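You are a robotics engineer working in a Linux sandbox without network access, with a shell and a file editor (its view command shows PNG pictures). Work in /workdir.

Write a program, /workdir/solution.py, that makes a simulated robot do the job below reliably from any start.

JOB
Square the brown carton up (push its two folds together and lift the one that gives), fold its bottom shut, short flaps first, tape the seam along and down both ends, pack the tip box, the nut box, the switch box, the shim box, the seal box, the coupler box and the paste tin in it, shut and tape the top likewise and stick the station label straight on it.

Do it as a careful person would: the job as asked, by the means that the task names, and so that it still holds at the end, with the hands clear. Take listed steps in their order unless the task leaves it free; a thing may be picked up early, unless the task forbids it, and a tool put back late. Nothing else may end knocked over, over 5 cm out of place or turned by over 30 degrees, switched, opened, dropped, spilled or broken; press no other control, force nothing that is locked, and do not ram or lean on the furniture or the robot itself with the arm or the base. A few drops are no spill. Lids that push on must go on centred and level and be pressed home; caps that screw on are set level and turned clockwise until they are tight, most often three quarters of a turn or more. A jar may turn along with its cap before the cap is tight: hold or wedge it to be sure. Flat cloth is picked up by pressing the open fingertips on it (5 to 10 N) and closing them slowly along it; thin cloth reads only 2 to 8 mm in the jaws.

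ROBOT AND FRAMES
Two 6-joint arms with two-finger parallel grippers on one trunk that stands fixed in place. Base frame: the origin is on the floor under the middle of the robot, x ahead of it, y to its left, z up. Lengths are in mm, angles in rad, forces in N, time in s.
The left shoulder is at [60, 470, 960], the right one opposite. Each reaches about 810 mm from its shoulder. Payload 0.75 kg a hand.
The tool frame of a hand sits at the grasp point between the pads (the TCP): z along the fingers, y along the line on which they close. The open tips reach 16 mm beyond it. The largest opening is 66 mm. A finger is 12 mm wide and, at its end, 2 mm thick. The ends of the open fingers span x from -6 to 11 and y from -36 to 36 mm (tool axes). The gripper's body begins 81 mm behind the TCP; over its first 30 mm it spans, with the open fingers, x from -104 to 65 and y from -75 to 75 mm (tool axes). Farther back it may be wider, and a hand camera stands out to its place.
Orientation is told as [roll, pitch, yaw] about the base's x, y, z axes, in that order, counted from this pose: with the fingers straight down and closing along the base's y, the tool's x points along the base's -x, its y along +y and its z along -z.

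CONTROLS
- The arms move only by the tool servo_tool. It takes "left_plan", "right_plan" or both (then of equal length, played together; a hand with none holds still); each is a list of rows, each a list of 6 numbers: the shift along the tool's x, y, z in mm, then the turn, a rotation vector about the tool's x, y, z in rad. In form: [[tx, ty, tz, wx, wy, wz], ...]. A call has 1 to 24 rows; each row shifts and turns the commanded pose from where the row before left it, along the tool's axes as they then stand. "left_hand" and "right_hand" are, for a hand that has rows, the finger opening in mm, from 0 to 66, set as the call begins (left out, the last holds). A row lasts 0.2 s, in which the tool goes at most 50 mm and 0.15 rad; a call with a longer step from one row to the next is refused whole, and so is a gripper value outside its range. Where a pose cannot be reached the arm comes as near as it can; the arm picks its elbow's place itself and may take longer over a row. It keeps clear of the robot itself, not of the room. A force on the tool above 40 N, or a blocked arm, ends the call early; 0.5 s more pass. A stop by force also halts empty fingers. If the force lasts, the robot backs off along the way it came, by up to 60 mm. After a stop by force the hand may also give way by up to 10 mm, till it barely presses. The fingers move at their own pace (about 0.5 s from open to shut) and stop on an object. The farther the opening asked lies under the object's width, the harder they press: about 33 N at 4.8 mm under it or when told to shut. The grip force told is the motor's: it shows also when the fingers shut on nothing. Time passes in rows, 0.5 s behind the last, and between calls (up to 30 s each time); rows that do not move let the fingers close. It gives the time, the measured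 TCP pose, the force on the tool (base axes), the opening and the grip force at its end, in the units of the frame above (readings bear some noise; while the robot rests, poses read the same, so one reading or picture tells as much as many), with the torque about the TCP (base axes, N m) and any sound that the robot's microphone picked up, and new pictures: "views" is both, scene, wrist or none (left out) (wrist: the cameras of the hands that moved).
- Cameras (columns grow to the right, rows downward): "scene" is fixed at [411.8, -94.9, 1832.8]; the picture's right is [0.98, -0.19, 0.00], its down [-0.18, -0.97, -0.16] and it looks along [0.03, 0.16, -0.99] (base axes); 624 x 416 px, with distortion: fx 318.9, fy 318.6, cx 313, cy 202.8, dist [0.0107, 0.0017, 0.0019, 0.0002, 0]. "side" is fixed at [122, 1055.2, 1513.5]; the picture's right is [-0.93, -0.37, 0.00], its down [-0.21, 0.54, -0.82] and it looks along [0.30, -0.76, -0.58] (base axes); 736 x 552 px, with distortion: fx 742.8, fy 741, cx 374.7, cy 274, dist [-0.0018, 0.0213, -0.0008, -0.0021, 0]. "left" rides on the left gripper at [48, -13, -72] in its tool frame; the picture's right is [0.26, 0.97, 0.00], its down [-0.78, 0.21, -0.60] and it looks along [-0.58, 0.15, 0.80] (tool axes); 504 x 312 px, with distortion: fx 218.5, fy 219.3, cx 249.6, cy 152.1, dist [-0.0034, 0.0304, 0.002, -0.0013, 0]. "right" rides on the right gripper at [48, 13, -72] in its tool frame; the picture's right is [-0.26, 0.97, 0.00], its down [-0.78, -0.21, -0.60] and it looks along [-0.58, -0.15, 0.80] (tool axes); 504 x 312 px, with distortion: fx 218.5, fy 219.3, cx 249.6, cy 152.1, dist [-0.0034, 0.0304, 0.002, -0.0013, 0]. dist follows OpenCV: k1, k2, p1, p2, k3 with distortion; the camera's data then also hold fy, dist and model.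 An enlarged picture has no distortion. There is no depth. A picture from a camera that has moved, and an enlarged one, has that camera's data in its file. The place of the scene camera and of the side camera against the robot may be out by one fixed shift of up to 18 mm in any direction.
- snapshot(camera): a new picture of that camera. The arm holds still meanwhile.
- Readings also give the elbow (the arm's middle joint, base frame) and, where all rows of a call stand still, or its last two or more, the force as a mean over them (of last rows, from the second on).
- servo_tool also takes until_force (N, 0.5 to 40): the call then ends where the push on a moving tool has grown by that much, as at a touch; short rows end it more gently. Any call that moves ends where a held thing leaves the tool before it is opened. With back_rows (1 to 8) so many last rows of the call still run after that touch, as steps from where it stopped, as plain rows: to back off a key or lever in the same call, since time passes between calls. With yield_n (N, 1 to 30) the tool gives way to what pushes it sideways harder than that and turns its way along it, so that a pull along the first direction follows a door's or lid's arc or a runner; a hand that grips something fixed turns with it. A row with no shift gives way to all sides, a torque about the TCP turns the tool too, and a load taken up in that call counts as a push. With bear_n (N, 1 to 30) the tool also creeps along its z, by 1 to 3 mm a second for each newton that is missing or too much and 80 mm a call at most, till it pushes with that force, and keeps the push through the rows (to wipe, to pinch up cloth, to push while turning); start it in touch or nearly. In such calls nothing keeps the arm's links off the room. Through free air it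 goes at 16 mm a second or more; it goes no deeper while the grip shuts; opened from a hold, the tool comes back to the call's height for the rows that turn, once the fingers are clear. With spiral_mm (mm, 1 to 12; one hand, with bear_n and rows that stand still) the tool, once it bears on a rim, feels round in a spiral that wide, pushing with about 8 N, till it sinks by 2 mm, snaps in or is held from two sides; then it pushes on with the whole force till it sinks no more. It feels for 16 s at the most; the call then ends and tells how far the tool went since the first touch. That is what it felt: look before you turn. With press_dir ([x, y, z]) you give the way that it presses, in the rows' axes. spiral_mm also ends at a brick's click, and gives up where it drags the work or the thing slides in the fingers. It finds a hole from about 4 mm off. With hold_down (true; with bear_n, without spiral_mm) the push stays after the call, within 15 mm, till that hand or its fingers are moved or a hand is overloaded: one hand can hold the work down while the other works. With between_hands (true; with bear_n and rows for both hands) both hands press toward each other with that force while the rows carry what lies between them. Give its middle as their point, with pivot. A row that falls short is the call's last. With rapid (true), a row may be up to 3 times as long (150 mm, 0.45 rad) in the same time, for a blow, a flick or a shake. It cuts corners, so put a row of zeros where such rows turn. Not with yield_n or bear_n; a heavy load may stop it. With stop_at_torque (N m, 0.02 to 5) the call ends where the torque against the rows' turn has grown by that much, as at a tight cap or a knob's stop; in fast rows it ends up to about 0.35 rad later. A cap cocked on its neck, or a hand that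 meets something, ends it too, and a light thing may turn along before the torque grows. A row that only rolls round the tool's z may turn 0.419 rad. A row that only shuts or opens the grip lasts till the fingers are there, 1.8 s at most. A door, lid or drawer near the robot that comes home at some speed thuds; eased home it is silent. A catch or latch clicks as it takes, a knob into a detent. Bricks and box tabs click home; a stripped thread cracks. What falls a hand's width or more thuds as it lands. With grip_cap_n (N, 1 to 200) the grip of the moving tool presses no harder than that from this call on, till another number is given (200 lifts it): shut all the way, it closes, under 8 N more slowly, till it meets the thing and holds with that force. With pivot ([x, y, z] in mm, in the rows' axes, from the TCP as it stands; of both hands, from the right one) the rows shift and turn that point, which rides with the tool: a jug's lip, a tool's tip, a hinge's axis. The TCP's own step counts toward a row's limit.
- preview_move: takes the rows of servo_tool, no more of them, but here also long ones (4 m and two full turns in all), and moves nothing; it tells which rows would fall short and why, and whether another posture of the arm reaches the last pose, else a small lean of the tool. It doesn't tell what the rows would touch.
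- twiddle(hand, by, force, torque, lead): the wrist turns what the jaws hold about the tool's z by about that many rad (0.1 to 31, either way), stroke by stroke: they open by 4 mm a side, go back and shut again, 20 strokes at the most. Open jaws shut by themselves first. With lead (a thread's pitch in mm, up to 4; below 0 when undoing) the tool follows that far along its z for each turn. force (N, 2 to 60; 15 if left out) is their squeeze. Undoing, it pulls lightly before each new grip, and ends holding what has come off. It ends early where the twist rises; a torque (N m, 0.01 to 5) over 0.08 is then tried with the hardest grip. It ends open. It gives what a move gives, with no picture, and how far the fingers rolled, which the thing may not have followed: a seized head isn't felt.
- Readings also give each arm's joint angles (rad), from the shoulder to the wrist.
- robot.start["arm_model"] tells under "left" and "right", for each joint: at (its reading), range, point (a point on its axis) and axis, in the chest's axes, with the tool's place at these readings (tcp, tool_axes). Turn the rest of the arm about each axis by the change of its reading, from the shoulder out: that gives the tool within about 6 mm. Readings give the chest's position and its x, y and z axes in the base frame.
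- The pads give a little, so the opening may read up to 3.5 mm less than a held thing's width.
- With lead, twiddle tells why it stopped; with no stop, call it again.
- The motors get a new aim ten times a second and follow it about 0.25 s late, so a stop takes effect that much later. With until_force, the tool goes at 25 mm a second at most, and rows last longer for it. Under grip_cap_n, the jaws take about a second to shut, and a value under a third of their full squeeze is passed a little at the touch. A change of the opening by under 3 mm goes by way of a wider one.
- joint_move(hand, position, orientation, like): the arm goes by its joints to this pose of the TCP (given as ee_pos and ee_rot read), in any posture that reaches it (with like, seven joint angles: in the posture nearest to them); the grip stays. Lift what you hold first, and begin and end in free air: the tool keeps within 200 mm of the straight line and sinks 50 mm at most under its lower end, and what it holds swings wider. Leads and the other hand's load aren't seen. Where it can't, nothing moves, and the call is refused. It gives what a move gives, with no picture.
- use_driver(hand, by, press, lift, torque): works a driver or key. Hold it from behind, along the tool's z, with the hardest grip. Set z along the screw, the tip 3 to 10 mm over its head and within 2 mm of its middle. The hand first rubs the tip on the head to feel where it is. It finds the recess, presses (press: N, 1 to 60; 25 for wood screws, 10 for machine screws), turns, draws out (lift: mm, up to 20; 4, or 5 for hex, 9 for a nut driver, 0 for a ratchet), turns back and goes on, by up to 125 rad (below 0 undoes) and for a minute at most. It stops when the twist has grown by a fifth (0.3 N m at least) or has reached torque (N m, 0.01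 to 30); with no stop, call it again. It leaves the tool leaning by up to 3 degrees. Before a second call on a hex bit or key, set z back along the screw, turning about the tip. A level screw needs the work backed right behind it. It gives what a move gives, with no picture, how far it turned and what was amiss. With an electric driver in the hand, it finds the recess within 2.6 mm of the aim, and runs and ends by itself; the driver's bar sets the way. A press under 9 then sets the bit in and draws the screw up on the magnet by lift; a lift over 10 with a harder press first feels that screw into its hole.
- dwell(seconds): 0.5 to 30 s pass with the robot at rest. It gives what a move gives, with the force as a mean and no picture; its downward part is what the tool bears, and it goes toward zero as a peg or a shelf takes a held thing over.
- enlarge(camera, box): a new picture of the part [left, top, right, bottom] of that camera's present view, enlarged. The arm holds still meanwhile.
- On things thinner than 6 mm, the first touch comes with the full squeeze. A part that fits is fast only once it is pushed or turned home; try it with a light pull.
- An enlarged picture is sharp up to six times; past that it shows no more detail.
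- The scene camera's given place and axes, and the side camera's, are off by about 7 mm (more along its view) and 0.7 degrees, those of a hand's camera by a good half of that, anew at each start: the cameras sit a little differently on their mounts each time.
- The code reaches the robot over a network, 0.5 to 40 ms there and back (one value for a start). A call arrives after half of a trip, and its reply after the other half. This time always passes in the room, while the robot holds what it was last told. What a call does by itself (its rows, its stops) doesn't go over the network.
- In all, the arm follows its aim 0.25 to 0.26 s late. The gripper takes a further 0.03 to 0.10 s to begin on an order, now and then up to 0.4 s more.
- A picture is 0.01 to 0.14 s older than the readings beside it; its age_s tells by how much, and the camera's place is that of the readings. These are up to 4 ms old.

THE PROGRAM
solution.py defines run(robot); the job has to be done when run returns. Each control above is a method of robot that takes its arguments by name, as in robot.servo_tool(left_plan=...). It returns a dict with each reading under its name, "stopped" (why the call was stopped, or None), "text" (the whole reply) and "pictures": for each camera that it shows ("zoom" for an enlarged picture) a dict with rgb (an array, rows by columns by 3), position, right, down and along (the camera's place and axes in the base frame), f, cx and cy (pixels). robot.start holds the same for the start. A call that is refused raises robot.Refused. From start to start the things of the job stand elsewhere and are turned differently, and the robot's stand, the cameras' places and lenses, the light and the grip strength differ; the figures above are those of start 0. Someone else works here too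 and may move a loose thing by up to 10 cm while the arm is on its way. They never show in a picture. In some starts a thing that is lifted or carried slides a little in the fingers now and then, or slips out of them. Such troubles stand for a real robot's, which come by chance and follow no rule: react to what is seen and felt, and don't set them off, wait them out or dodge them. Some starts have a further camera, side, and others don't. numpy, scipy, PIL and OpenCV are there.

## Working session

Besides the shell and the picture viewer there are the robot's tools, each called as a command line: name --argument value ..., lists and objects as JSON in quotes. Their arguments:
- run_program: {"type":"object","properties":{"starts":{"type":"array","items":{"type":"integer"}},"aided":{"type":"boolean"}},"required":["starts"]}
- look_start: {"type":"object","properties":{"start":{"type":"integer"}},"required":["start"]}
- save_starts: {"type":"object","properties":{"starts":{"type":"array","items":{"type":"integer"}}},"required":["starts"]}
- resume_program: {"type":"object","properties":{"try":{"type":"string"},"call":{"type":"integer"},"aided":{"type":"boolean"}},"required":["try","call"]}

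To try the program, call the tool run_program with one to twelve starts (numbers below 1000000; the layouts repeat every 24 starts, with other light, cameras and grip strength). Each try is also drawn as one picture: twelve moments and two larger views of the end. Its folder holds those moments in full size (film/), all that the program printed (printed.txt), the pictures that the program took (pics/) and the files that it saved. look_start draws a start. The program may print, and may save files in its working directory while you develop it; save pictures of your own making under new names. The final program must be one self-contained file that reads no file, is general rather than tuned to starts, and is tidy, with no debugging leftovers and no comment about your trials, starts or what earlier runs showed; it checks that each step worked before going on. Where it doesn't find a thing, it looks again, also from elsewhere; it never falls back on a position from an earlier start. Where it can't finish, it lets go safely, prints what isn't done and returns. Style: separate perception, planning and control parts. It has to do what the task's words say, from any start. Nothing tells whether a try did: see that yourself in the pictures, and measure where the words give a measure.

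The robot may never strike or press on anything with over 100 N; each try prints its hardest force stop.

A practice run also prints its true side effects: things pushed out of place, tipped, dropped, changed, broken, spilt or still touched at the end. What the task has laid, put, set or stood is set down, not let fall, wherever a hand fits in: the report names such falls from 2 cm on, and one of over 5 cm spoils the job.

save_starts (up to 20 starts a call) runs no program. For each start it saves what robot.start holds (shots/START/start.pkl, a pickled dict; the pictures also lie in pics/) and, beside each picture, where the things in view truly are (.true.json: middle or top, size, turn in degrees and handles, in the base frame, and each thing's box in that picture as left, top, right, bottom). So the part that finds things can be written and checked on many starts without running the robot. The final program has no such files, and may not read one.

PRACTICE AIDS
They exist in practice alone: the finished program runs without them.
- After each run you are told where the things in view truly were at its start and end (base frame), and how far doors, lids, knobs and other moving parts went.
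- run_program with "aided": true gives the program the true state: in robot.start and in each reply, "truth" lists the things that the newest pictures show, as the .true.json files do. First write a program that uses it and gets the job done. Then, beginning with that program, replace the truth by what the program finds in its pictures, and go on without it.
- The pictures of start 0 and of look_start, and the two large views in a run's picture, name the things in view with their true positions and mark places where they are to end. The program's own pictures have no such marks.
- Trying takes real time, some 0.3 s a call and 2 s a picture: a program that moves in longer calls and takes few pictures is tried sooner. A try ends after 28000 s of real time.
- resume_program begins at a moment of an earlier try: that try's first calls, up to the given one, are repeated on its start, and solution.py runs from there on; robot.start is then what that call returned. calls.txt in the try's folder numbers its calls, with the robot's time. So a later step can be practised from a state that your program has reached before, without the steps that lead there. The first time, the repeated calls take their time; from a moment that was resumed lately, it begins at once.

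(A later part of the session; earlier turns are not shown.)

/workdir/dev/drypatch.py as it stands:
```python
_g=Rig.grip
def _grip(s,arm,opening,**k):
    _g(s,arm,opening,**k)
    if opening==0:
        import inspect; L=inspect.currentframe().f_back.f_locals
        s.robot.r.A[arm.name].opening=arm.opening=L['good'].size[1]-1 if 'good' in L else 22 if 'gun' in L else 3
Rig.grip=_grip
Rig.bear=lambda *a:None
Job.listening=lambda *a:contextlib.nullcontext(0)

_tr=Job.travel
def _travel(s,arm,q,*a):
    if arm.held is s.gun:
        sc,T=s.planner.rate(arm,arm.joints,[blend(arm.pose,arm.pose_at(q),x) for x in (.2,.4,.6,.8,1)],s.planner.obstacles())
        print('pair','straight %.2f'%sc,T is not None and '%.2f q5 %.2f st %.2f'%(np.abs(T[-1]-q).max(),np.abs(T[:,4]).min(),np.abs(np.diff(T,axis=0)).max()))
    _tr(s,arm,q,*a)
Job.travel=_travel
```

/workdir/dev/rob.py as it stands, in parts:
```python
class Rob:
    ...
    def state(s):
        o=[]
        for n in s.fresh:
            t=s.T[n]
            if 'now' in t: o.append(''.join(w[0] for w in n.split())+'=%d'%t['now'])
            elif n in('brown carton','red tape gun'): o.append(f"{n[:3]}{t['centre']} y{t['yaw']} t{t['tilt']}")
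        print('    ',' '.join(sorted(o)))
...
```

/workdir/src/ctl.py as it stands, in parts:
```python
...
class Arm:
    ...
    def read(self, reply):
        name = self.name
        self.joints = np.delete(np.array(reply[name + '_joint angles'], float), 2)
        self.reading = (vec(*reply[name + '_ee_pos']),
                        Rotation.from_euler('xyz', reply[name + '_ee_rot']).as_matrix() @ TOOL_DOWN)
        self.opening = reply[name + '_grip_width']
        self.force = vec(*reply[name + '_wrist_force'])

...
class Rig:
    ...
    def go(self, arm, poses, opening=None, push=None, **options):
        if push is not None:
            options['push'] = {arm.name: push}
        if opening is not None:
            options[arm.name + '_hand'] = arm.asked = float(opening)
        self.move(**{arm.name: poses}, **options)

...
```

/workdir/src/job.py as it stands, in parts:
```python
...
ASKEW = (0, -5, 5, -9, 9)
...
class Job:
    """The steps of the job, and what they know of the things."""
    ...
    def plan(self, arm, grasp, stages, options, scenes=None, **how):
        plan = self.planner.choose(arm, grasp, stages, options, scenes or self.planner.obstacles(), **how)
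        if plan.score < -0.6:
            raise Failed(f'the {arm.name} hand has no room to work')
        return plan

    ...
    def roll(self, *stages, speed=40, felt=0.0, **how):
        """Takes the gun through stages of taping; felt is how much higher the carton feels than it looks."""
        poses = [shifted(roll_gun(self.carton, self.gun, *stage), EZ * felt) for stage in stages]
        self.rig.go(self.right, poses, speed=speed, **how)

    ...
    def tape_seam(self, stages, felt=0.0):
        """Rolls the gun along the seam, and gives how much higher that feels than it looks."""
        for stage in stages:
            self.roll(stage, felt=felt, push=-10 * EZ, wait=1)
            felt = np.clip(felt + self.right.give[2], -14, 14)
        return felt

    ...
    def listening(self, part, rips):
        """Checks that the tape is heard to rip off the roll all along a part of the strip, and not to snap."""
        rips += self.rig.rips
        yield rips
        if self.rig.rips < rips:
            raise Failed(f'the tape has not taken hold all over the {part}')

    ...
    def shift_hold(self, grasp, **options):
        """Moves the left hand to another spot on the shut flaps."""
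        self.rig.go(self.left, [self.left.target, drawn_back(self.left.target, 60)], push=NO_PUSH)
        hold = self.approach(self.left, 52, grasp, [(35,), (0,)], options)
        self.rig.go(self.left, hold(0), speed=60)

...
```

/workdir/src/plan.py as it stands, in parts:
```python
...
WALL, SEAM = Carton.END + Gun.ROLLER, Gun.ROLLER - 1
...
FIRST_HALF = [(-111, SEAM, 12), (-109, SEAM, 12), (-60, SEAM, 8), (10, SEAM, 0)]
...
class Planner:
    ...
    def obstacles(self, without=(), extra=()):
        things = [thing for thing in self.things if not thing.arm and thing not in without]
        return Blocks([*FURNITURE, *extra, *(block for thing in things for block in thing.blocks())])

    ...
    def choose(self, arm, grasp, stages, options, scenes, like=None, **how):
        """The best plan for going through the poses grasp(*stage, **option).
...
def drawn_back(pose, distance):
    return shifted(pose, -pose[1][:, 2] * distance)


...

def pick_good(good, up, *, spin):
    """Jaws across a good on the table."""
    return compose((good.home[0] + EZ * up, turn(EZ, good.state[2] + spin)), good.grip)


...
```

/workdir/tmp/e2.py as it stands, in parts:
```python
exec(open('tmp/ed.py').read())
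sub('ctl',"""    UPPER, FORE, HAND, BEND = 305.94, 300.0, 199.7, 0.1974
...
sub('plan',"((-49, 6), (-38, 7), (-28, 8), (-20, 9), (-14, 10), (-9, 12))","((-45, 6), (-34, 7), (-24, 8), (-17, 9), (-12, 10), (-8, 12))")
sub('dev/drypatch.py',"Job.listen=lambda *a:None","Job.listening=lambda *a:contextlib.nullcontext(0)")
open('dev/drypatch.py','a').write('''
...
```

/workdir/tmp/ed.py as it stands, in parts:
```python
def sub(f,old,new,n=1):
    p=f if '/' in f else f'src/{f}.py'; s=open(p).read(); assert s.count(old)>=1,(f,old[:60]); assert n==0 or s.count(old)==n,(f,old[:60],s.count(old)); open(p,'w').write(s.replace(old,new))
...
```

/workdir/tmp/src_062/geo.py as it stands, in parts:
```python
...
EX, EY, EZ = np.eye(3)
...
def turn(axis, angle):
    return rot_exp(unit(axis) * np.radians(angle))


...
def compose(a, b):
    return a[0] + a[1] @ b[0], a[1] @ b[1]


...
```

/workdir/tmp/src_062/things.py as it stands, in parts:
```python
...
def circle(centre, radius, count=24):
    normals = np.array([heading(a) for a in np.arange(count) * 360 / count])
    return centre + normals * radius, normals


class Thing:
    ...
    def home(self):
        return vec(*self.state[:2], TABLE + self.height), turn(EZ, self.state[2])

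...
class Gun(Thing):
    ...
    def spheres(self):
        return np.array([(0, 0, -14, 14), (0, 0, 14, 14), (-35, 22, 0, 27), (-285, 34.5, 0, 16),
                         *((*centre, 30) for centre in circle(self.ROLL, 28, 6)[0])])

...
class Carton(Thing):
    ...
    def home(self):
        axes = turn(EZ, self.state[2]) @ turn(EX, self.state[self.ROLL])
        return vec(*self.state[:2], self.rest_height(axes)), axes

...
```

```bash
cd /workdir && sed -n 341,680p src/job.py
```

```text
        if carton.flaps[[HEAD, TAIL]].min() < 62:
            raise Failed('the short flaps do not stay down')

    def fold_long_flaps(self):
        """Holds the short flaps down until the far flap is over them, and ends with the left hand on the seam."""
        rig, left, right, carton = self.rig, self.left, self.right, self.carton

        def scenes(*pairs):
            return [self.around(carton.folded(far, 90, near, 90)) for far, near in pairs]

        far, near = carton.flaps[[FAR, NEAR]]
        pinch = self.approach(left, 30, functools.partial(pinch_far, carton), [(far, 55), (far,), (42,), (70,)],
                              dict(pitch=(15, 25, 5)), self.around())
        wedge = max(far, near) < 15 and self.approach(right, 66, functools.partial(wedge_shorts, carton),
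                                                      [(120,), (-5,)], dict(pitch=(72, 80)), self.around())
        self.confirm(carton, ['scene', *HANDS], ['scene'])
        across, far = carton.pose[1][:, 1], carton.flaps[FAR]
        rig.move([pinch(far, 45), pinch(far)], [wedge(100), wedge(30)] if wedge else None, speed=90)
        if wedge:
            rig.go(right, wedge(-5), speed=40)
        rig.grip(left, 0)
        if left.opening < 1.5:
            raise Failed('the jaws have missed the far flap')
        carton.flaps[FAR] = max(far, 12)
        rig.go(left, [pinch(a) for a in np.linspace(far, 42, 4)[1:]], speed=80, push=1.5 * across - EZ)
        if wedge:
            rig.go(right, [wedge(20), wedge(120)], 40)
        rig.go(left, [pinch(55), pinch(70)], speed=80, push=-3 * EZ)
        carton.flaps[:] = 70, 88, near, 88
        fold = self.approach(right, 0, functools.partial(push_near, carton), [(0, 25), (45,), (90,)],
                             dict(toward=(-70, -55, -85)), scenes((70, 0), (70, 45), (70, 90)))
        rig.go(right, fold(0))
        rig.move([left.target] * 3, [fold(a) for a in (15, 30, 45)], speed=70,
                 push=dict(left=2 * across - 3 * EZ, right=-1.5 * across))
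        rig.move([left.target] * 3, [fold(a) for a in (60, 75, 90)], speed=70, push=dict(left=-3 * EZ, right=-8 * EZ))
        rig.go(left, [pinch(55), pinch(40)], push=NO_PUSH)
        rig.grip(left, 30)
        rig.go(left, pinch(40, 45))
        hold = self.plan(left, functools.partial(straddle, carton), [(40, 20), (90,)], dict(pitch=(38, 48)),
                         scenes((40, 90), (90, 90)), opening=52, like=left.joints).way
        rig.go(left, [shifted(hold(40, 25), carton.pose[1][:, 0] * 70), hold(40, 15)], 52)
        carton.flaps[:] = 40, 90, 90, 90
        self.look()
        carton.flaps[FAR] = 88
        rig.go(left, [hold(a) for a in (50, 70, 90)], speed=70, push=-5 * EZ)
        rig.bear(left, 20)
        rig.go(right, [fold(90, 10), drawn_back(fold(90, 40), 80)], push=NO_PUSH)
        if abs(left.pose[0][2] - hold(90)[0][2]) > 9:
            raise Failed('the flaps are not shut')
        carton.flaps[:] = 90
        self.look()
        left.steady = True

    def lift_gun(self):
        rig, right, gun = self.rig, self.right, self.gun
        gun.hold[:] = gun.HOLD
        pick = self.approach(right, 50, functools.partial(pick_gun, gun), [(70,), (35,), (0,)], dict(askew=ASKEW),
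                             like=HANGING)
        self.confirm(gun, ['scene'], ['right'])
        rig.go(right, [pick(35), pick(0)], speed=80)
        rig.grip(right, 0)
        if not 17 < right.opening < 28:
            raise Failed('the jaws have missed the handle')
        self.gun_place = self.gun_place or copy.deepcopy(gun)
        right.take(gun)
        rig.go(right, [pick(35), pick(70)], speed=80)

    def swing_gun(self, goal):
        """Takes the held gun along the way between its place (0) and the carton (1)."""
        plan = self.plan(self.right, functools.partial(carry_gun, self.gun, self.carton), list(zip(SHARES)),
                         dict(height=(1215, 1245, 1185), swerve=(0, 50, 100)), like=HANGING)
        here = min(SHARES, key=lambda share: gap(plan.way(share), self.right.target)[1])
        if here == 0 < goal:
            self.travel(self.right, plan.track[0])
        if here != goal:
            self.rig.go(self.right, [plan.way(share) for share in np.linspace(here, goal, len(SHARES))], speed=120)

    def fetch_gun(self):
        if not self.gun.arm:
            self.lift_gun()
        self.swing_gun(1)

    def roll(self, *stages, speed=40, felt=0.0, **how):
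        """Takes the gun through stages of taping; felt is how much higher the carton feels than it looks."""
        poses = [shifted(roll_gun(self.carton, self.gun, *stage), EZ * felt) for stage in stages]
        self.rig.go(self.right, poses, speed=speed, **how)

    def rewind_gun(self):
        """Takes the gun off the carton, so that the tape snaps, and back over it to the tail."""
        along, across, up = compose(inverse(self.carton.pose), self.gun.pose)[0]
        if along > -WALL - 12 and abs(across) < 120:
            self.rig.go(self.right, self.right.target, push=NO_PUSH)
            down_head = along > 0 and up < Carton.TOP
            away = [(WALL + 20, -40, 50), (WALL + 90, -35, 20)] if down_head else []
            self.roll(*away, (along + 70 * down_head, 40, 12), (-165, 40, 20), GUN_READY, speed=110)

    def tape_wall(self, stages, rips, felt=0.0):
        """Rolls the gun along an end wall, just hard enough for the tape: more would pry the jaws open.

        The last two stages are left out once so many rips of the tape have been heard.
        """
        right, out, effort, sag = self.right, np.sign(stages[0][0]), 5.5, 0.0
        self.roll(stages[0], felt=felt)
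        for stage in stages:
            for _ in range(4):
                sag += 0.6 * (right.give[2] - sag)
                self.roll((*stage, 0.9 * out * effort), felt=felt - sag, push=-out * effort * self.carton.pose[1][:, 0])
                missing = Gun.PRESS - right.side_force
                effort = min(effort + missing, 12)
                if missing < 0.3:
                    break
            if stage in stages[-3:] and self.rig.rips >= rips:
                break
        self.roll(stage, felt=felt - sag / 2, push=NO_PUSH, speed=80)

    def tape_seam(self, stages, felt=0.0):
        """Rolls the gun along the seam, and gives how much higher that feels than it looks."""
        for stage in stages:
            self.roll(stage, felt=felt, push=-10 * EZ, wait=1)
            felt = np.clip(felt + self.right.give[2], -14, 14)
        return felt

    @contextlib.contextmanager
    def listening(self, part, rips):
        """Checks that the tape is heard to rip off the roll all along a part of the strip, and not to snap."""
        rips += self.rig.rips
        yield rips
        if self.rig.rips < rips:
            raise Failed(f'the tape has not taken hold all over the {part}')

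    def tape(self):
        """Rolls one strip up the tail, along the seam and down the head, and tears it off."""
        rig, left, carton = self.rig, self.left, self.carton
        if not self.gun.arm:
            self.fetch_gun()
        self.rewind_gun()
        if compose(inverse(carton.pose), left.pose)[0][1] < -30:
            self.shift_hold(functools.partial(straddle, carton, 90), pitch=(38, 48))
        rig.bear(left, 20)
        self.roll(GUN_READY)
        self.eyes.measure_hold(self.gun)
        rig.rips = 0
        with self.listening('tail', 3) as rips:
            self.tape_wall(UP_TAIL, rips)
        with self.listening('first half of the seam', 3):
            self.roll((-WALL, SEAM + 14, 17), (-111, SEAM + 14, 12), (-111, SEAM + 6, 12))
            felt = self.tape_seam(FIRST_HALF)
        with self.listening('second half of the seam', 2):
            self.shift_hold(functools.partial(hold_far, carton), toward=(115, 100, 130), pitch=(50, 40))
            rig.bear(left, 22)
            felt = self.tape_seam(SECOND_HALF, felt)
        with self.listening('head', 3) as rips:
            self.roll((WALL - 10, SEAM + 6, 20), (WALL + 4, SEAM + 6, 45), felt=felt, push=NO_PUSH, speed=80)
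            self.tape_wall(DOWN_HEAD, rips, felt)
        self.rewind_gun()
        left.steady = False
        rig.go(left, [left.target, drawn_back(shifted(left.target, EZ * 40), 60)], push=NO_PUSH)
        self.park(left)

    def shift_hold(self, grasp, **options):
        """Moves the left hand to another spot on the shut flaps."""
        self.rig.go(self.left, [self.left.target, drawn_back(self.left.target, 60)], push=NO_PUSH)
        hold = self.approach(self.left, 52, grasp, [(35,), (0,)], options)
        self.rig.go(self.left, hold(0), speed=60)

    def return_gun(self):
        """Lays the gun where it was taken from. It is taken up again if it comes to lie elsewhere."""
        rig, right, gun = self.rig, self.right, self.gun
        if self.gun_place and not gun.arm:
            self.check_gun()
        if not self.gun_place:
            return
        if not gun.arm:
            self.lift_gun()
        gun.state[:] = self.gun_place.state
        self.rewind_gun()
        self.swing_gun(0)
        lay = self.approach(right, None, functools.partial(pick_gun, gun), [(70,), (25,)],
                            dict(askew=ASKEW, ahead=(0, 7, 14)), like=HANGING)
        rig.go(right, [lay(35), lay(22)], speed=80)
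        rest = rig.lower(right, lay, (12, 6, 0, -6))
        right.take(None)
        rig.go(right, lay(min(rest, 0)), wait=2)
        rig.grip(right, 50)
        rig.go(right, [lay(35), lay(70)])
        if not self.check_gun():
            raise Failed('the tape gun is not at its place')

    def check_gun(self):
        self.find(self.gun)
        if np.linalg.norm(self.gun.middle - self.gun_place.middle) < 22 and gap(self.gun.pose, self.gun_place.pose)[1] < 0.2:
            self.gun_place = None
        return not self.gun_place

    def pick_plan(self, good, copied=None):
        return self.planner.choose(self.left, functools.partial(pick_good, copied or good), [(70,), (0,)],
                                   dict(spin=good.SPINS), self.planner.obstacles([good]),
                                   opening=good.opening, touching=False)

    def pick_up(self, good):
        """Takes a good off the table. One that leaves the fingers no room is drawn clear first."""
        rig, left = self.rig, self.left
        if self.pick_plan(good).score < 0:
            slides = [(x, y, 0) for x in range(-90, 91, 30) for y in range(-90, 121, 30)
                      if good.state[0] + x > self.edge + 45]
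            goal = self.planner.free_place(good, slides, lambda copied: self.pick_plan(good, copied).score)
            self.drag(left, 14, good, goal)
        plan = self.pick_plan(good)
        if plan.score < -0.2:
            raise Failed(f'there is no room round the {good.name}')
        self.travel(left, plan.track[0], good.opening)
        self.confirm(good, ['left'], ['scene'])
        rig.go(left, [plan.way(45), plan.way(0)], speed=80)
        rig.grip(left, 0)
        if abs(left.opening + 2 - good.size[1]) > 5:
            rig.grip(left, 66)
            raise Failed(f'the jaws have missed the {good.name}')
        left.take(good)
        rig.go(left, plan.way(70))

    def pack(self, good):
        """Sets a good down in its slot, unless it has slipped out of the jaws into the carton."""
        rig, left, carton = self.rig, self.left, self.carton
        self.park(self.right)
        if not good.arm:
            if carton.holds(good):
                return
            self.pick_up(good)
        self.look()
        stow = self.approach(left, None, functools.partial(stow_good, carton, good), [(210,), (120,), (60,), (12,)], {})
        self.confirm(carton, ['scene'], ['scene', 'left'])
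        rig.go(left, [stow(200), stow(50)], speed=110)
        rest, tilt = rig.lower(left, stow, (38, 28, 18, 10, 4, -2, -8)), abs(good.slot.tilt)
        good.state[:] = *good.pose[0][:2], carton.state[2]
        left.take(None)
        self.planner.things.remove(good)
        rig.go(left, stow(rest - 2, tilt / 4), good.size[1] + 8 + tilt / 3, wait=2)
        rig.go(left, [stow(rest + 35, tilt / 4), stow(210)])

    def return_good(self):
        """Sets a held good back on the table."""
        good = self.left.held
        if good:
            lay = self.approach(self.left, None, functools.partial(pick_good, good), [(70,), (20,)],
                                dict(spin=good.SPINS))
            self.rig.lower(self.left, lay, (20, 10, 4, -2))
            self.left.take(None)
            self.rig.grip(self.left, 66)
            self.rig.go(self.left, lay(70))

    def peel_plan(self, pinch):
        return self.planner.choose(self.right, functools.partial(pinch_label, self.feeder, **pinch),
                                   [(-45, 50), (-29, 0), (0, 0), (-20, 110)], dict(pitch=(35, 42)),
                                   self.planner.obstacles(), opening=30)

    def lay_plan(self, pinch):
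        return self.planner.choose(self.right, functools.partial(lay_label, self.carton, **pinch),
                                   [(40, 130), (2, 14), (-40, 16)], dict(spin=(180, 0), side=(1, -1), pitch=(35, 42)),
                                   self.planner.obstacles(), opening=20)

    def peel_label(self):
        """Peels the label off the feeder, with a pinch that also serves to lay it down."""
        rig, right = self.rig, self.right

        def ease(pinch):
            score = self.peel_plan(pinch).score
            return min(score, self.lay_plan(pinch).score, 0.7) if score > -0.6 else score

        self.find(self.carton)
        pinch = max((dict(askew=askew, roll=roll) for askew in (0, 20, -20, 35, -35, 50, -50, 65, -65)
                     for roll in (90, -90)), key=ease)
        if ease(pinch) < -0.6:
            raise Failed('the right hand has no room to work')
        peel, lay = self.peel_plan(pinch), self.lay_plan(pinch)
        self.travel(right, peel.track[0], 30)
        self.confirm(self.feeder, ['scene'], ['right'])
        rig.go(right, [peel.way(-29, 0), peel.way(0, 0)], speed=60)
        rig.grip(right, 0)
        rig.go(right, peel.way(-20, 5), speed=25)
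        self.laying, self.touched = lay, None
        self.label.grip = tip_at(Label.PINCH, aim(pinch['askew'], 0, pinch['roll']))
        right.take(self.label)
        rig.go(right, peel.way(-20, 110), speed=75)

    def stick_label(self):
        """Touches the label's hanging end down on the carton and lays the rest after it."""
        rig, right, label = self.rig, self.right, self.label
        if not self.laying:
            self.peel_label()
        if label.arm:
            _, lay, track = self.laying
            self.travel(right, track[0])
            self.look()
            label.lie_on(self.carton, lay.keywords['side'], lay.keywords['spin'])
            rig.go(right, lay(43, 90))
            right.take(None)
            rig.go(right, [lay(100 - 99 * cosd(a), 99 * sind(a)) for a in (50, 40, 30, 20, 8)], speed=40)
            rig.grip(right, 20)
            rig.go(right, [lay(-40, 16), lay(-40, 80)], speed=50)
        self.park(right)
        if not self.locate(label, ['scene']) and self.locate(self.feeder, ['scene']):
            self.laying = None
            raise Failed('the label is still on the feeder')
        self.find(label)

    def press_label(self):
        """Dabs the label down, from its middle to its ends."""
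        rig, right = self.rig, self.right
        dab = self.approach(right, 40, functools.partial(dab_label, self.label), [(0, 60), (46, 0), (-46, 0)],
                            dict(spin=(0, 180), lean=(0, 15, -15)))
        for along in (0, 23, 46, -23, -46):
            rig.go(right, [dab(along, 20), dab(along, 6)], speed=90)
            rig.lower(right, functools.partial(dab, along), (-3, -7))
            rig.go(right, dab(along, 20))
        rig.go(right, dab(-46, 80))
        self.park(self.left, right)

    def check_label(self):
        self.find(self.carton)
        self.find(self.label)
        askew = abs(wrap(self.label.state[2] - self.carton.state[2], 180))
        if askew > 8:
            raise Failed(f'the label is {askew:.0f} degrees askew')


def run(robot):
    job = Job(robot)
    steps = job.steps()
    for index, (name, step) in enumerate(steps):
        try:
            job.attempt(name, step)
        except Failed:
            job.give_up()
            print('Not done:', ', '.join(name for name, _ in steps[index:]))
            return
    print('The carton is packed, taped and labelled.')
```

```bash
cd /workdir && cat tmp/ed.py && python3 - <<'E'
exec(open('tmp/ed.py').read())
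s=open('dev/drypatch.py').read()
s=s[:s.index('\n_tr=Job.travel')]
open('dev/drypatch.py','w').write(s)
E
cat dev/main.py dev/h3.py; cat dryall
```

```text
def sub(f,old,new,n=1):
    p=f if '/' in f else f'src/{f}.py'; s=open(p).read(); assert s.count(old)>=1,(f,old[:60]); assert n==0 or s.count(old)==n,(f,old[:60],s.count(old)); open(p,'w').write(s.replace(old,new))
def between(f,a,b,new):
    p=f if '/' in f else f'src/{f}.py'; s=open(p).read(); i=s.index(a); j=s.index(b,i) if b else len(s); open(p,'w').write(s[:i]+new+s[j:])
def add(f,new):
    p=f'src/{f}.py'; s=open(p).read().rstrip('\n'); open(p,'w').write(s+'\n\n\n'+new.strip('\n')+'\n\n\n')
# ---- dev harness
import io,base64,zlib,time,traceback
class _P(pickle.Pickler):
    def persistent_id(s,o):
        if isinstance(o,Spy): return 'spy'
        if isinstance(o,(type,type(unit))) and globals().get(o.__name__) is o and not o.__module__.startswith(('scipy','numpy','collections')): return o.__name__
        if isinstance(o,np.ndarray) and o.size>100000: return o.shape
def dump(job):
    b=io.BytesIO(); _P(b).dump(job); return b.getvalue()
def undump(b,spy):
    u=pickle.Unpickler(io.BytesIO(b)); u.persistent_load=lambda k: spy if k=='spy' else np.zeros(k) if isinstance(k,tuple) else globals()[k]; return u.load()
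def true_state(thing,truth,T):
    if isinstance(thing,Carton):
        k=true_carton(truth)
        if not k: return None
        c,R,a,ang,_=k; names='flbr'; e='t'
        if R[:,2]@thing.pose[1][:,2]<0: R=R*V(1,-1,-1); a=180-a; names='blfr'; e='b'
        return V(*c[:2],thing.state[2]+wrap(azimuth(R[:,0])-thing.state[2]),a,np.degrees(np.arctan2(R[2,1],R[2,2])),*[ang.get(n+e,np.nan) for n in names])
    t=T.get(thing.name) or T.get('red '+thing.name)
    if not t: return None
    if isinstance(thing,Gun): return V(*(V(*t['centre'])-turn(EZ,t['yaw'])@V(-142.2,52.8,0))[:2],t['yaw'])
    return V(*t['centre'][:2],thing.state[2]+wrap(t['yaw']-thing.state[2],90)*(thing.name!='paste tin'))
def why(arm,p,grasp,stages,options,scenes,partner=None,opening=None,like=None,touching=True):
    T=p.track; S=np.minimum(T-arm.LOW,arm.HIGH-T); D=np.abs(np.diff(T,axis=0)); pl=np.array([arm.pose_at(q)[0] for q in T]); R=[]
    for i,(st,B) in enumerate(zip(stages,scenes if isinstance(scenes,list) else itertools.repeat(scenes))):
        P=p.way(*st); q=arm.nearest(P,T[np.linalg.norm(pl-P[0],axis=1).argmin()]); c,r=arm_spheres(arm,q,opening); d=(B.distance(c)-r)[FINGERTIPS:-4]; k=Planner.clearance(arm,q,B,partner,opening,True)
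        R.append((round(k),i,f'sph{d.argmin()+FINGERTIPS}@{c[d.argmin()+FINGERTIPS].round()}' if d.min()<=k else 'self' if Planner.clearance(arm,q,B,None,opening,True)<=k else 'other'))
    return f'slack {S.min():.2f} q{S.argmin()%6+1}@{S.argmin()//6}/{len(T)} step {D.max():.2f} room {min(R)}'
def run(robot):
    spy=Spy(robot); DRY='DRY' in globals(); out=open('dev.txt','w'); t00=time.time()
    def log(*a):
        print(f'[{spy.n+BASE[0]} {spy.t:.0f}s]',*a,file=out,flush=True)
        if DRY: print(*a)
    _pr=print
    def pr(*a,**k):
        _pr(*a,**k)
        if 'file' not in k and not DRY: _pr(f'[{spy.n+BASE[0]}] PRINT',*a,file=out,flush=True)
    globals()['print']=pr; globals()['log']=spy.say=log; BASE=[0]; first=0
    _adj=adjust; last={}
    def adj(*a): last['q']=_adj(*a); last['a']=a; return last['q']
    globals()['adjust']=adj; _loc=Eyes.locate
    def loc(s,thing,*a,**k):
        if DRY: return robot.locate(thing)
        before=copy.deepcopy(thing); ok=_loc(s,thing,*a,**k); tr=true_state(thing,spy.truth,spy.T); L=last['a']
        log('see',thing.name,ok,'%.2f %d'%last['q'],thing.state,'ERR',None if tr is None else thing.state-tr)
        open(f'see{spy.n+BASE[0]:03d}.pkl','wb').write(dump((before,a,k,tr,[(p.camera,p.joints,p.spheres,p.call) for p in L[1]]))); return ok
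    _mh=Eyes.measure_hold
    def mh(s,gun):
        if DRY: return True
        h0=gun.hold.copy(); ok=_mh(s,gun); h=compose(inverse(true_gun(spy.T['red tape gun'],gun.arm.pose)),gun.arm.pose)
        log('hold',ok,'%.2f %d'%last['q'],gun.hold,'true',h[0]+h[1][:,2]*16,'%.1f'%np.degrees(np.arcsin(-h[1][2,2])),'roller err',compose(h,inverse(gun.grip))[0])
        open(f'hold{spy.n+BASE[0]:03d}.pkl','wb').write(dump((gun,h0,h,[(p.camera,p.joints,p.spheres,p.call) for p in last['a'][1]]))); return ok
    Eyes.measure_hold=mh
    Eyes.locate=loc; _pic=Eyes.picture
    def pic(s,*a): p=_pic(s,*a); p.call=DRY or dict(png=cv2.imencode('.png',p.rgb.astype('u1'))[1].tobytes(),f=p.focal[0],fy=p.focal[1],cx=p.centre[0],cy=p.centre[1],dist=p.distortion); return p
    Eyes.picture=pic; _ch=Planner.choose
    def ch(s,arm,*a,**k):
        t=time.process_time(); p=_ch(s,arm,*a,**k); log('plan',arm.name,'%.2f'%p.score,p.way and (p.way.func.__name__,p.way.keywords,p.track[0]),'%.1fs'%(time.process_time()-t),p.way and why(arm,p,*a,**k)); return p
    Planner.choose=ch; _go=Rig.move
    def mv(s,left=None,right=None,*a,**k):
        try: _go(s,left,right,*a,**k)
        finally:
            if not DRY and 'onmove' in globals(): onmove(job,spy,left,right)
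            if not DRY: log('  mv',*[f'{A.name[0]} {A.tip.round()} give {A.give.round()} F {A.force.round()} g{A.opening:.0f}' for A,p in((s.left,left),(s.right,right)) if p is not None],'C',np.round(true_state(job.carton,spy.truth,spy.T) if true_carton(spy.truth) else 0))
            if not DRY and s.right.held is job.gun and right is not None and true_carton(spy.truth) and any('gun' in t['name'] for t in spy.truth):
                G=true_gun(spy.T['red tape gun'],s.right.pose); h=compose(inverse(G),s.right.pose); log('     ',gunrep(G,*true_carton(spy.truth)[:2]),'hold',h[0]+h[1][:,2]*16,'%.1f'%np.degrees(np.arcsin(-h[1][2,2])),'Fw %.1f'%s.right.side_force)
    Rig.move=mv; _sw=Rig.swing
    def sw(s,arm,q,*a):
        q0=arm.joints; ok=_sw(s,arm,q,*a)
        if a or not ok: log('  swing',arm.name,q0.round(2).tolist(),q.round(2).tolist(),a,ok)
        return ok
    Rig.swing=sw; _ca=Job.carry
    def ca(s,*a,**k): log('carry',np.round(a),k); return _ca(s,*a,**k)
    Job.carry=ca; _lp=Job.peel_label
    def lp(s): _lp(s); log('pair','%.2f'%s.laying.score,list(s.laying.way.keywords.values()))
    Job.peel_label=lp; _dr=Job.drag
    def dr(s,a,o,t,g): log('pair','DRAG',t.name,(g.state-t.state)[:3]); _dr(s,a,o,t,g)
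    Job.drag=dr
    if STATES:
        f=spy.snapshot(camera='scene')['pictures']['scene']['position']; key=min(STATES,key=lambda k:np.abs(V(*k)-f).sum())
        first,BASE[0],b=STATES[key]; job=undump(zlib.decompress(base64.b64decode(b)),spy); job.rig.note(spy.start)
        for A in (job.left,job.right): A.__dict__={**Arm(A.name).__dict__,**A.__dict__}
        job.planner.__dict__={**Planner([]).__dict__,**job.planner.__dict__}
        job.gun.__dict__={**Gun().__dict__,**job.gun.__dict__}
        _E=Eyes; globals()['Eyes']=lambda r:None; job.__dict__={**Job(spy).__dict__,**job.__dict__}; globals()['Eyes']=_E
        if 'upgrade' in globals(): upgrade(job)
    else: job=Job(spy)
    if DRY: robot.attach(job,globals())
    try:
        for i,(name,step) in list(enumerate(job.steps()))[first:LAST]:
            if 'experiment' in globals() and STATES: experiment(job,spy); break
            log('STEP',i,name); job.attempt(name,step) if RETRY else step()
            if not DRY:
                if 'after' in globals(): after(name,job,spy)
                spy.dwell(seconds=0.5); pickle.dump((tuple(map(float,job.eyes.cameras['scene'].mount[0])),i+1,spy.n+BASE[0],dump(job)),open(f'state{i+1}.pkl','wb'))
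                if i==0: [log('cal',a.name,np.degrees(a.zero),a.base,job.eyes.cameras[a.name].error*V(1,1,1,57,57,57),job.edge) for a in (job.left,job.right)]
        print('OK t=%.0f real=%.0f'%(spy.t,time.time()-t00))
    except Exception as e:
        log(traceback.format_exc()); print('FAIL',i,name,repr(e)[:150],'line',[f'{f.name}:{f.lineno}' for f in traceback.extract_tb(e.__traceback__)][1:4],'call',spy.n+BASE[0])
    if not DRY:
        for cam in ('side','scene'):
            try: spy.zoom(job.carton.pose[0],260,cam)
            except Exception: pass
        spy.save()
def wallpic(job,spy,arm,sg):
    carton=job.carton; ahead=carton.pose[1][:,0]; c=carton.pose[0]+ahead*123*sg+EZ*(5 if carton.lower.min()>45 else 20); az=carton.state[2]+(180 if sg>0 else 0)
    for daz,dn,ro in itertools.product((0,-25,25,-45,45),(30,45,60),(180,90,-90,0)):
        P=tip_at(c,aim(az+daz,dn,ro),(-70,-12*arm.sign,170))
        q=max(arm.postures(P),key=arm.slack,default=None)
        if q is not None and arm.slack(q)>0 and Planner.clearance(arm,q,job.planner.obstacles(),job.planner.partner(arm))>25 and (P[0]+P[1]@V(48,0,-72)-c)@ahead*sg>80 and job.planner.route(arm,q):
            job.travel(arm,q); cv2.imwrite(f'v{spy.n:03d}_{arm.name}.jpg',job.eyes.picture(arm.name,c,90).rgb.astype('u1')[...,::-1]); job.park(arm); break
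def after(name,job,spy):
    if 'gun back' in name or 'shim' in name or 'label' in name:
        for cam in ('scene','side'):
            try: cv2.imwrite(f'v{spy.n+0:03d}_{cam}.jpg',spy.zoom(job.carton.pose[0]+EZ*40,170,cam)['pictures']['zoom']['rgb'][...,::-1])
            except Exception: pass
    if 'gun back' in name:
        job.park(job.right); wallpic(job,spy,job.left,1); wallpic(job,spy,job.right,-1)
#!/bin/bash
printf '%s\n' ${@:-0 1 2 3 4 5 6 7 8 9 10 11 13} | OMP_NUM_THREADS=1 OPENBLAS_NUM_THREADS=1 xargs -P2 -I{} sh -c './dry {} 2>&1 | cut -c1-700' | sort -n
```

```bash
cd /workdir && python3 - <<'E'
exec(open('tmp/ed.py').read())
sub('things',"""        return np.array([(0, 0, -14, 14), (0, 0, 14, 14), (-35, 22, 0, 27), (-285, 34.5, 0, 16),
                         *((*centre, 30) for centre in circle(self.ROLL, 28, 6)[0])])""",
"""        drooping_nose = (0, 0, -40, 14), (-35, 22, -20, 27)
        return np.array([(0, 0, -14, 14), (0, 0, 14, 14), (-35, 22, 0, 27), (-285, 34.5, 0, 16), *drooping_nose,
                         *((*centre, 30) for centre in circle(self.ROLL, 28, 6)[0])])""")
sub('job',"[(70,), (25,)],\n                            dict(askew=ASKEW, ahead","[(70,), (36,)],\n                            dict(askew=ASKEW, ahead")
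sub('job',"""        with self.listening('first half of the seam', 3):
            self.roll((-WALL, SEAM + 14, 17), (-111, SEAM + 14, 12), (-111, SEAM + 6, 12))
            felt = self.tape_seam(FIRST_HALF)
        with self.listening('second half of the seam', 2):
            self.shift_hold(""","""        with self.listening('seam', 6):
            with self.listening('first half of the seam', 3):
                self.roll((-WALL, SEAM + 14, 17), (-111, SEAM + 14, 12), (-111, SEAM + 6, 12))
                felt = self.tape_seam(FIRST_HALF)
            self.shift_hold(""")
E
./rips 062 | head -40; ./mk; time ./dryall
```

```text
13 15 z-46 z-32 z-18 z-12 -110 -67 6 6 63 63 63 112 z-13 z-30 z-46 | y -8 -2 pitch 31.7 30.7
13 14 z-45 z-32 z-14 z-20 -108 -64 10 10 66 66 113 z-12 z-34 z-47 | y -2 3 pitch 32.0 31.3
25 13 z-48 z-35 z-19 -111 -65 5 5 64 112 112 z-10 z-32 z-45 | y 0 5 pitch 38.4 38.5
25 14 z-47 z-38 z-18 z-21 -112 -67 4 63 63 107 107 z-14 z-33 z-45 | y -6 1 pitch 38.3 35.8
26 13 z-47 z-34 z-17 -108 -65 7 65 65 110 110 z-14 z-31 z-44 | y 0 5 pitch 37.1 37.3
26 13 z-48 z-34 z-13 -110 -66 7 7 62 109 109 z-16 z-34 z-44 | y -7 -4 pitch 35.6 34.7
27 13 z-46 z-34 z-16 -109 -69 3 60 60 106 106 z-13 z-35 z-47 | y -1 5 pitch 36.4 36.7
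27 13 z-46 z-35 z-16 -109 -64 8 8 64 111 111 z-12 z-33 z-44 | y -8 -2 pitch 35.7 35.1
28 1 z-51 | y 0 0 pitch 32.1 32.1
30 13 z-50 z-37 z-18 -109 -63 8 8 61 111 111 z-12 z-28 z-45 | y -6 0 pitch 31.9 31.3
30 13 z-49 z-38 z-18 -110 -62 10 10 66 110 110 z-13 z-29 z-44 | y 0 7 pitch 32.4 31.5
31 14 z-52 z-30 z-20 z-22 -108 -65 8 8 64 114 114 z-13 z-30 z-45 | y -1 3 pitch 32.0 32.6
31 13 z-48 z-40 z-19 -108 -63 7 7 68 68 115 z-12 z-32 z-45 | y -4 3 pitch 29.3 29.7
32 13 z-50 z-39 z-15 -114 -67 4 61 61 111 111 z-13 z-32 z-46 | y -1 5 pitch 36.8 36.9
32 13 z-43 z-33 z-16 -111 -65 6 6 66 115 115 z-13 z-30 z-46 | y 0 4 pitch 39.8 38.9
33 13 z-52 z-39 z-20 -109 -66 7 7 62 110 110 z-12 z-29 z-44 | y 3 6 pitch 31.6 31.2
33 13 z-48 z-39 z-20 -108 -64 6 64 64 111 111 z-14 z-32 z-46 | y -8 -2 pitch 32.5 31.1
34 13 z-49 z-37 z-18 -108 -66 9 9 67 113 113 z-10 z-32 z-44 | y -1 3 pitch 31.1 29.6
34 13 z-49 z-37 z-19 -107 -64 6 6 67 112 112 z-14 z-32 z-45 | y 0 5 pitch 32.9 31.6
35 13 z-52 z-35 z-16 -105 -62 9 9 68 68 111 z-9 z-30 z-44 | y 3 7 pitch 33.7 33.0
35 13 z-52 z-38 z-18 -107 -63 6 6 63 114 114 z-14 z-32 z-44 | y 1 9 pitch 34.2 33.1
36 13 z-49 z-38 z-16 -116 -67 4 63 63 108 108 z-11 z-31 z-44 | y -2 3 pitch 36.4 36.0
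36 13 z-43 z-34 z-14 -111 -66 6 62 62 114 114 z-13 z-31 z-44 | y -6 1 pitch 36.9 35.8
0: carry [440. -70. 145.] {'force': 5}; carry [440. -60. 150.] {'force': 16}; pair 0.94 [20, 90, 180, 1, 42]; OK t=873 real=50
1: pair DRAG carton [ 0. 12.  0.]; carry [390 -60 150] {'force': 5}; carry [390 -60 150] {'force': 16}; 19 l0.39 touch_wall; pair 0.67 [-35, -90, 0, 1, 42]; OK t=888 real=46
2: pair DRAG carton [-25.   0.   0.]; carry [375 -60 150] {'force': 5}; carry [390 -50 155] {'force': 16}; 19 l0.28 touch_wall; 19 r0.36 touch_wall; pair 0.97 [0, 90, 180, 1, 35]; OK t=892 real=47
3: carry [440. -70. 150.] {'force': 5}; carry [440. -60. 150.] {'force': 16}; pair 0.90 [-20, 90, 0, 1, 42]; OK t=860 real=42
4: carry [442. -50. 150.] {'force': 5}; 14 l0.36 pick_good; 14 l0.36 pick_good; carry [442. -50. 150.] {'force': 16}; 19 r0.39 touch_wall; pair 0.97 [0, 90, 180, 1, 35]; OK t=860 real=28
5: pair DRAG carton [ 0.  0. -6.]; carry [375 -50 155] {'force': 5}; carry [390 -40 150] {'force': 16}; 19 l0.39 touch_wall; pair 0.41 [-50, 90, 0, 1, 42]; OK t=891 real=31
6: carry [390 -60 155] {'force': 5}; carry [390 -50 150] {'force': 16}; pair 0.41 [-50, 90, 0, 1, 42]; OK t=879 real=44
7: carry [390 -60 150] {'force': 5}; carry [390 -60 150] {'force': 16}; 19 l0.39 touch_wall; pair 0.67 [-35, -90, 0, 1, 42]; OK t=867 real=36
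8: carry [390 -60 150] {'force': 5}; carry [390 -60 150] {'force': 16}; 19 l0.39 touch_wall; pair 0.98 [0, 90, 180, 1, 35]; OK t=863 real=49
9: carry [375 -60 155] {'force': 5}; carry [390 -50 150] {'force': 16}; pair 0.94 [20, 90, 180, 1, 42]; OK t=883 real=38
10: pair DRAG carton [  0. -12.   0.]; carry [390 -60 150] {'force': 5}; 13 l0.39 pick_good; 13 l0.39 pick_good; 15 l-0.19 pick_good; 15 l-0.19 pick_good; pair DRAG seal box [-30.   0.   0.]; carry [390 -60 150] {'force': 16}; 19 l0.39 touch_wall; pair 0.67 [-35, -90, 0, 1, 42]; OK t=888 real=47
11: carry [440. -70. 145.] {'force': 5}; carry [440. -60. 150.] {'force': 16}; 19 r0.33 touch_wall; pair 0.96 [0, 90, 180, 1, 35]; OK t=864 real=32
13: carry [390 -60 150] {'force': 5}; carry [390 -60 150] {'force': 16}; 19 l0.39 touch_wall; pair 0.90 [-20, 90, 0, 1, 42]; OK t=882 real=35
real	4m43.345s
user	8m25.274s
sys	0m1.703s
```

```bash
cd /workdir && python3 - <<'E'
exec(open('tmp/ed.py').read())
sub('job',"self.listening('seam', 6)","self.listening('seam', 7)")
sub('plan','''def pick_good(good, up, *, spin):
    """Jaws across a good on the table."""
    return compose((good.home[0] + EZ * up, turn(EZ, good.state[2] + spin)), good.grip)''','''def pick_good(good, up, back=0.0, *, spin):
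    """Jaws across a good on the table."""
    return compose((good.home[0] + EZ * up, turn(EZ, good.state[2] + spin)), drawn_back(good.grip, back))''')
sub('job',"""        return self.planner.choose(self.left, functools.partial(pick_good, copied or good), [(70,), (0,)],
                                   dict(spin=good.SPINS), self.planner.obstacles([good]),
                                   opening=good.opening, touching=False)""","""        return self.planner.choose(self.left, functools.partial(pick_good, copied or good), [(10, 65), (0,), (70,)],
                                   dict(spin=good.SPINS), self.planner.obstacles([good]),
                                   opening=good.opening, touching=False)""")
sub('job',"rig.go(left, [plan.way(45), plan.way(0)], speed=80)","rig.go(left, [plan.way(10, 35), plan.way(0)], speed=80)")
E
cat dev/dbg.py | head -60; cat dev/truth.py | head -60
```

```text
import pickle
from scipy.optimize import least_squares
np.set_printoptions(precision=1,suppress=True,linewidth=200)
V=vec; Rot=Rotation; rot=turn; tip=tip_at
class Spy:
    "wraps the robot: keeps truth and a log"
    def __init__(s,robot):
        s.r=robot; s.Refused=robot.Refused; s.log=[]; s.T={}; s.truth=[]; s.cams={}; s.n=0; s.t=0; s.say=print
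        s.start=robot.start if 't' in robot.start else s.dwell(seconds=0.5)
        s.take(s.start)
    def take(s,res):
        s.t=res.get('t',s.t)
        if res.get('truth'): s.truth=res['truth']
        for t in res.get('truth',[]): s.T[t['name'].replace('brown carton ','')]=t
        s.log.append({k:v for k,v in res.items() if k!='pictures'})
        x=[l for l in res['text'].split('\n') if l and not l.startswith(('left_','right_','chest','t:','left joints','right joints','stops so'))]
        if x and 't' in res and len(s.log)>1: s.say('  !!',str(x)[:300])
        return res
    def __getattr__(s,k):
        if k.startswith('_'): raise AttributeError(k)
        def f(**a): r=getattr(s.r,k)(**a); s.n+=1; return s.take(r)
        return f
    def save(s): pickle.dump(s.log,open('log.pkl','wb'))
    def zoom(s,c,rad,cam='side'):
        if cam not in s.cams: s.cams[cam]=s.r.start.get('pictures',{}).get(cam) or s.snapshot(camera=cam)['pictures'][cam]
        p=s.cams[cam]
        d=np.array(c)-p['position']; z=d@p['along']; u=p['f']*(d@p['right'])/z+p['cx']; v=p['f']*(d@p['down'])/z+p['cy']; r=p['f']*rad/z
        H,W=p['rgb'].shape[:2]
        return s.enlarge(camera=cam,box=[int(max(0,u-r*W/H)),int(max(0,v-r)),int(min(W,u+r*W/H)),int(min(H,v+r))])
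    def carton(s,show=True):
        c,R,a,ang,res=true_carton(s.truth)
        if show: print('     C',c,'u az %.1f el %.1f'%(azimuth(R[:,0]),np.degrees(np.arcsin(R[2,0]))),'w',(R[:,2]*100).round(),'a',a,' '.join(f'{k}={v:.0f}' for k,v in sorted(ang.items())))
        return c,R,(90 if "DRY" in globals() else a),ang
def show(rig,*hs):
    for h in hs:
        a=rig.arms[{'l':'left','r':'right'}[h]]; print(f'#{rig.robot.n}',h,'tip',a.tip,'give',a.give,'F',a.force,'g',a.opening)
def jump(rig,arm,pose,then=(),branch=None):
    best=[]
    for k,q in enumerate(arm.postures(pose)):
        Q=arm.trace(q,list(then))
        if Q is not None and branch in(None,k) and arm.slack(Q)>0: best.append((min(0.2,arm.slack(Q))-0.005*np.abs(q-arm.joints).sum(),q))
    rig.swing(arm,max(best,key=lambda b:b[0])[1])
def begin(robot):
    s=Spy(robot); r=Rig(s)
    for a in (r.left,r.right): r.swing(a,a.joints)
    return s,r,r.left,r.right
def look(s):
    s.snapshot(camera='scene'); return s.carton()
def given(s,c,R,a):
    return (V(*c),np.array(R,float).T,a,{}) if 'DRY' in globals() else look(s)
def upright(c,R,a):
    "frames of the four walls of a standing carton: name -> (hinge middle of the upper flap, outward normal)"
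    return {n[0]:(c+R@(m+o*1.75)+EZ*(50.5 if n in('front','back') else 47),R@o) for n,(m,d,o) in wall_frames(a).items()}
def onflap(F,f,rho,off=0):
    h,o=F; return h+(EZ*cosd(f)-o*sind(f))*rho+(o*cosd(f)+EZ*sind(f))*(1.75+off)
def high(arm,pose,z=1090):
    w=pose[0]-pose[1][:,2]*200+EZ*(z-pose[0][2])-arm.shoulder; d=np.hypot(*w[:2]); m=min(d,np.sqrt(560**2-w[2]**2))
    return shifted(pose,V(*(w[:2]*(m/d-1)),z-pose[0][2]))
def via(r,arm,poses,z=1090,opening=None):
    r.go(arm,high(arm,arm.target,z)); h=high(arm,poses[0],z); jump(r,arm,h,poses); r.go(arm,poses[0],opening)
from scipy.optimize import least_squares
SIDES=('front','left','back','right')
def wall_frames(a):
    c,s=85*cosd(a),85*sind(a)
    K=[V(-120+c,-s,0),V(120+c,-s,0),V(120-c,s,0),V(-120-c,s,0)]
    return {n:((K[i]+K[(i+1)%4])/2,unit(K[(i+1)%4]-K[i]),np.cross(unit(K[(i+1)%4]-K[i]),EZ)) for i,n in enumerate(SIDES)}
def true_carton(truth):
    T={t['name'].replace('brown carton ',''):t for t in truth}
    a=[T[n]['now'] if n!='back wall' else 180-T[n]['now'] for n in T if n.endswith('wall')]
    a=a[0] if a else 90
    F=wall_frames(a); A=[];B=[]; ang={}
    for n,t in T.items():
        w=n.split()
        if n=='brown carton': A.append(F['front'][0]+F['front'][2]*1.75); B.append(t['centre'])
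        elif n=='inside': A.append(F['front'][0]+V(0,85,-45)); B.append(t['top'])
        elif n.endswith('wall'): A.append(F[w[0]][0]+F[w[0]][2]*1.75); B.append(t['centre'])
        elif n.endswith('flap'):
            m,d,o=F[w[0]]; sg=1 if w[1]=='top' else -1
            p=m+o*1.75+EZ*sg*(50.5 if w[0] in('front','back') else 47)
            A+=[p,p+43*(EZ*sg*cosd(t['now'])-o*sind(t['now']))]; B+=[t['pivot'],t['centre']]; ang[w[0][0]+w[1][0]]=t['now']
    if len(A)<3: return None
    A=np.array(A);B=np.array(B,float)
    R,res=Rot.align_vectors(B-B.mean(0),A-A.mean(0)); R=R.as_matrix()
    return B.mean(0)-R@A.mean(0),R,a,ang,res/np.sqrt(len(A))
def carton(r,show=True):
    c,R,a,ang,res=true_carton(r.log[-1]['truth'])
    if show: print('     C',c,'u az %.1f el %.1f'%(np.degrees(np.arctan2(R[1,0],R[0,0])),np.degrees(np.arcsin(R[2,0]))),'w',(R[:,2]*100).round(),'a',a,' '.join(f'{k}={v:.0f}' for k,v in sorted(ang.items())),'res %.1f'%res)
    return c,R,a,ang
STARTS={318.9: 0, 564.1: 10, 413.1: 2, 502.1: 3, 326.1: 4, 520.6: 5, 453.8: 6, 399.3: 7, 301.1: 9, 410.4: 11, 374.4: 12, 407.0: 13, 374.3: 14, 385.6: 15, 412.4: 16, 376.3: 17, 405.4: 18, 389.0: 19, 457.0: 20, 375.4: 21, 370.6: 22, 393.2: 23}
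def which(robot): return STARTS.get(round(float(robot.start['pictures']['scene']['f']),1))
```

```bash
cd /workdir && ./mk && ./dryall 10 4 && ./mk retry h3.py && rm -rf tmp/src_063 && cp -r src tmp/src_063
```

```text
4: carry [442. -50. 150.] {'force': 5}; 14 l0.36 pick_good; 14 l0.36 pick_good; carry [442. -50. 150.] {'force': 16}; 19 r0.39 touch_wall; pair 0.97 [0, 90, 180, 1, 35]; OK t=860 real=29
10: pair DRAG carton [  0. -12.   0.]; carry [390 -60 150] {'force': 5}; 13 l0.39 pick_good; 13 l0.39 pick_good; 15 l-0.19 pick_good; 15 l-0.19 pick_good; pair DRAG seal box [-30.   0.   0.]; carry [390 -60 150] {'force': 16}; 19 l0.39 touch_wall; pair 0.67 [-35, -90, 0, 1, 42]; OK t=885 real=35
```

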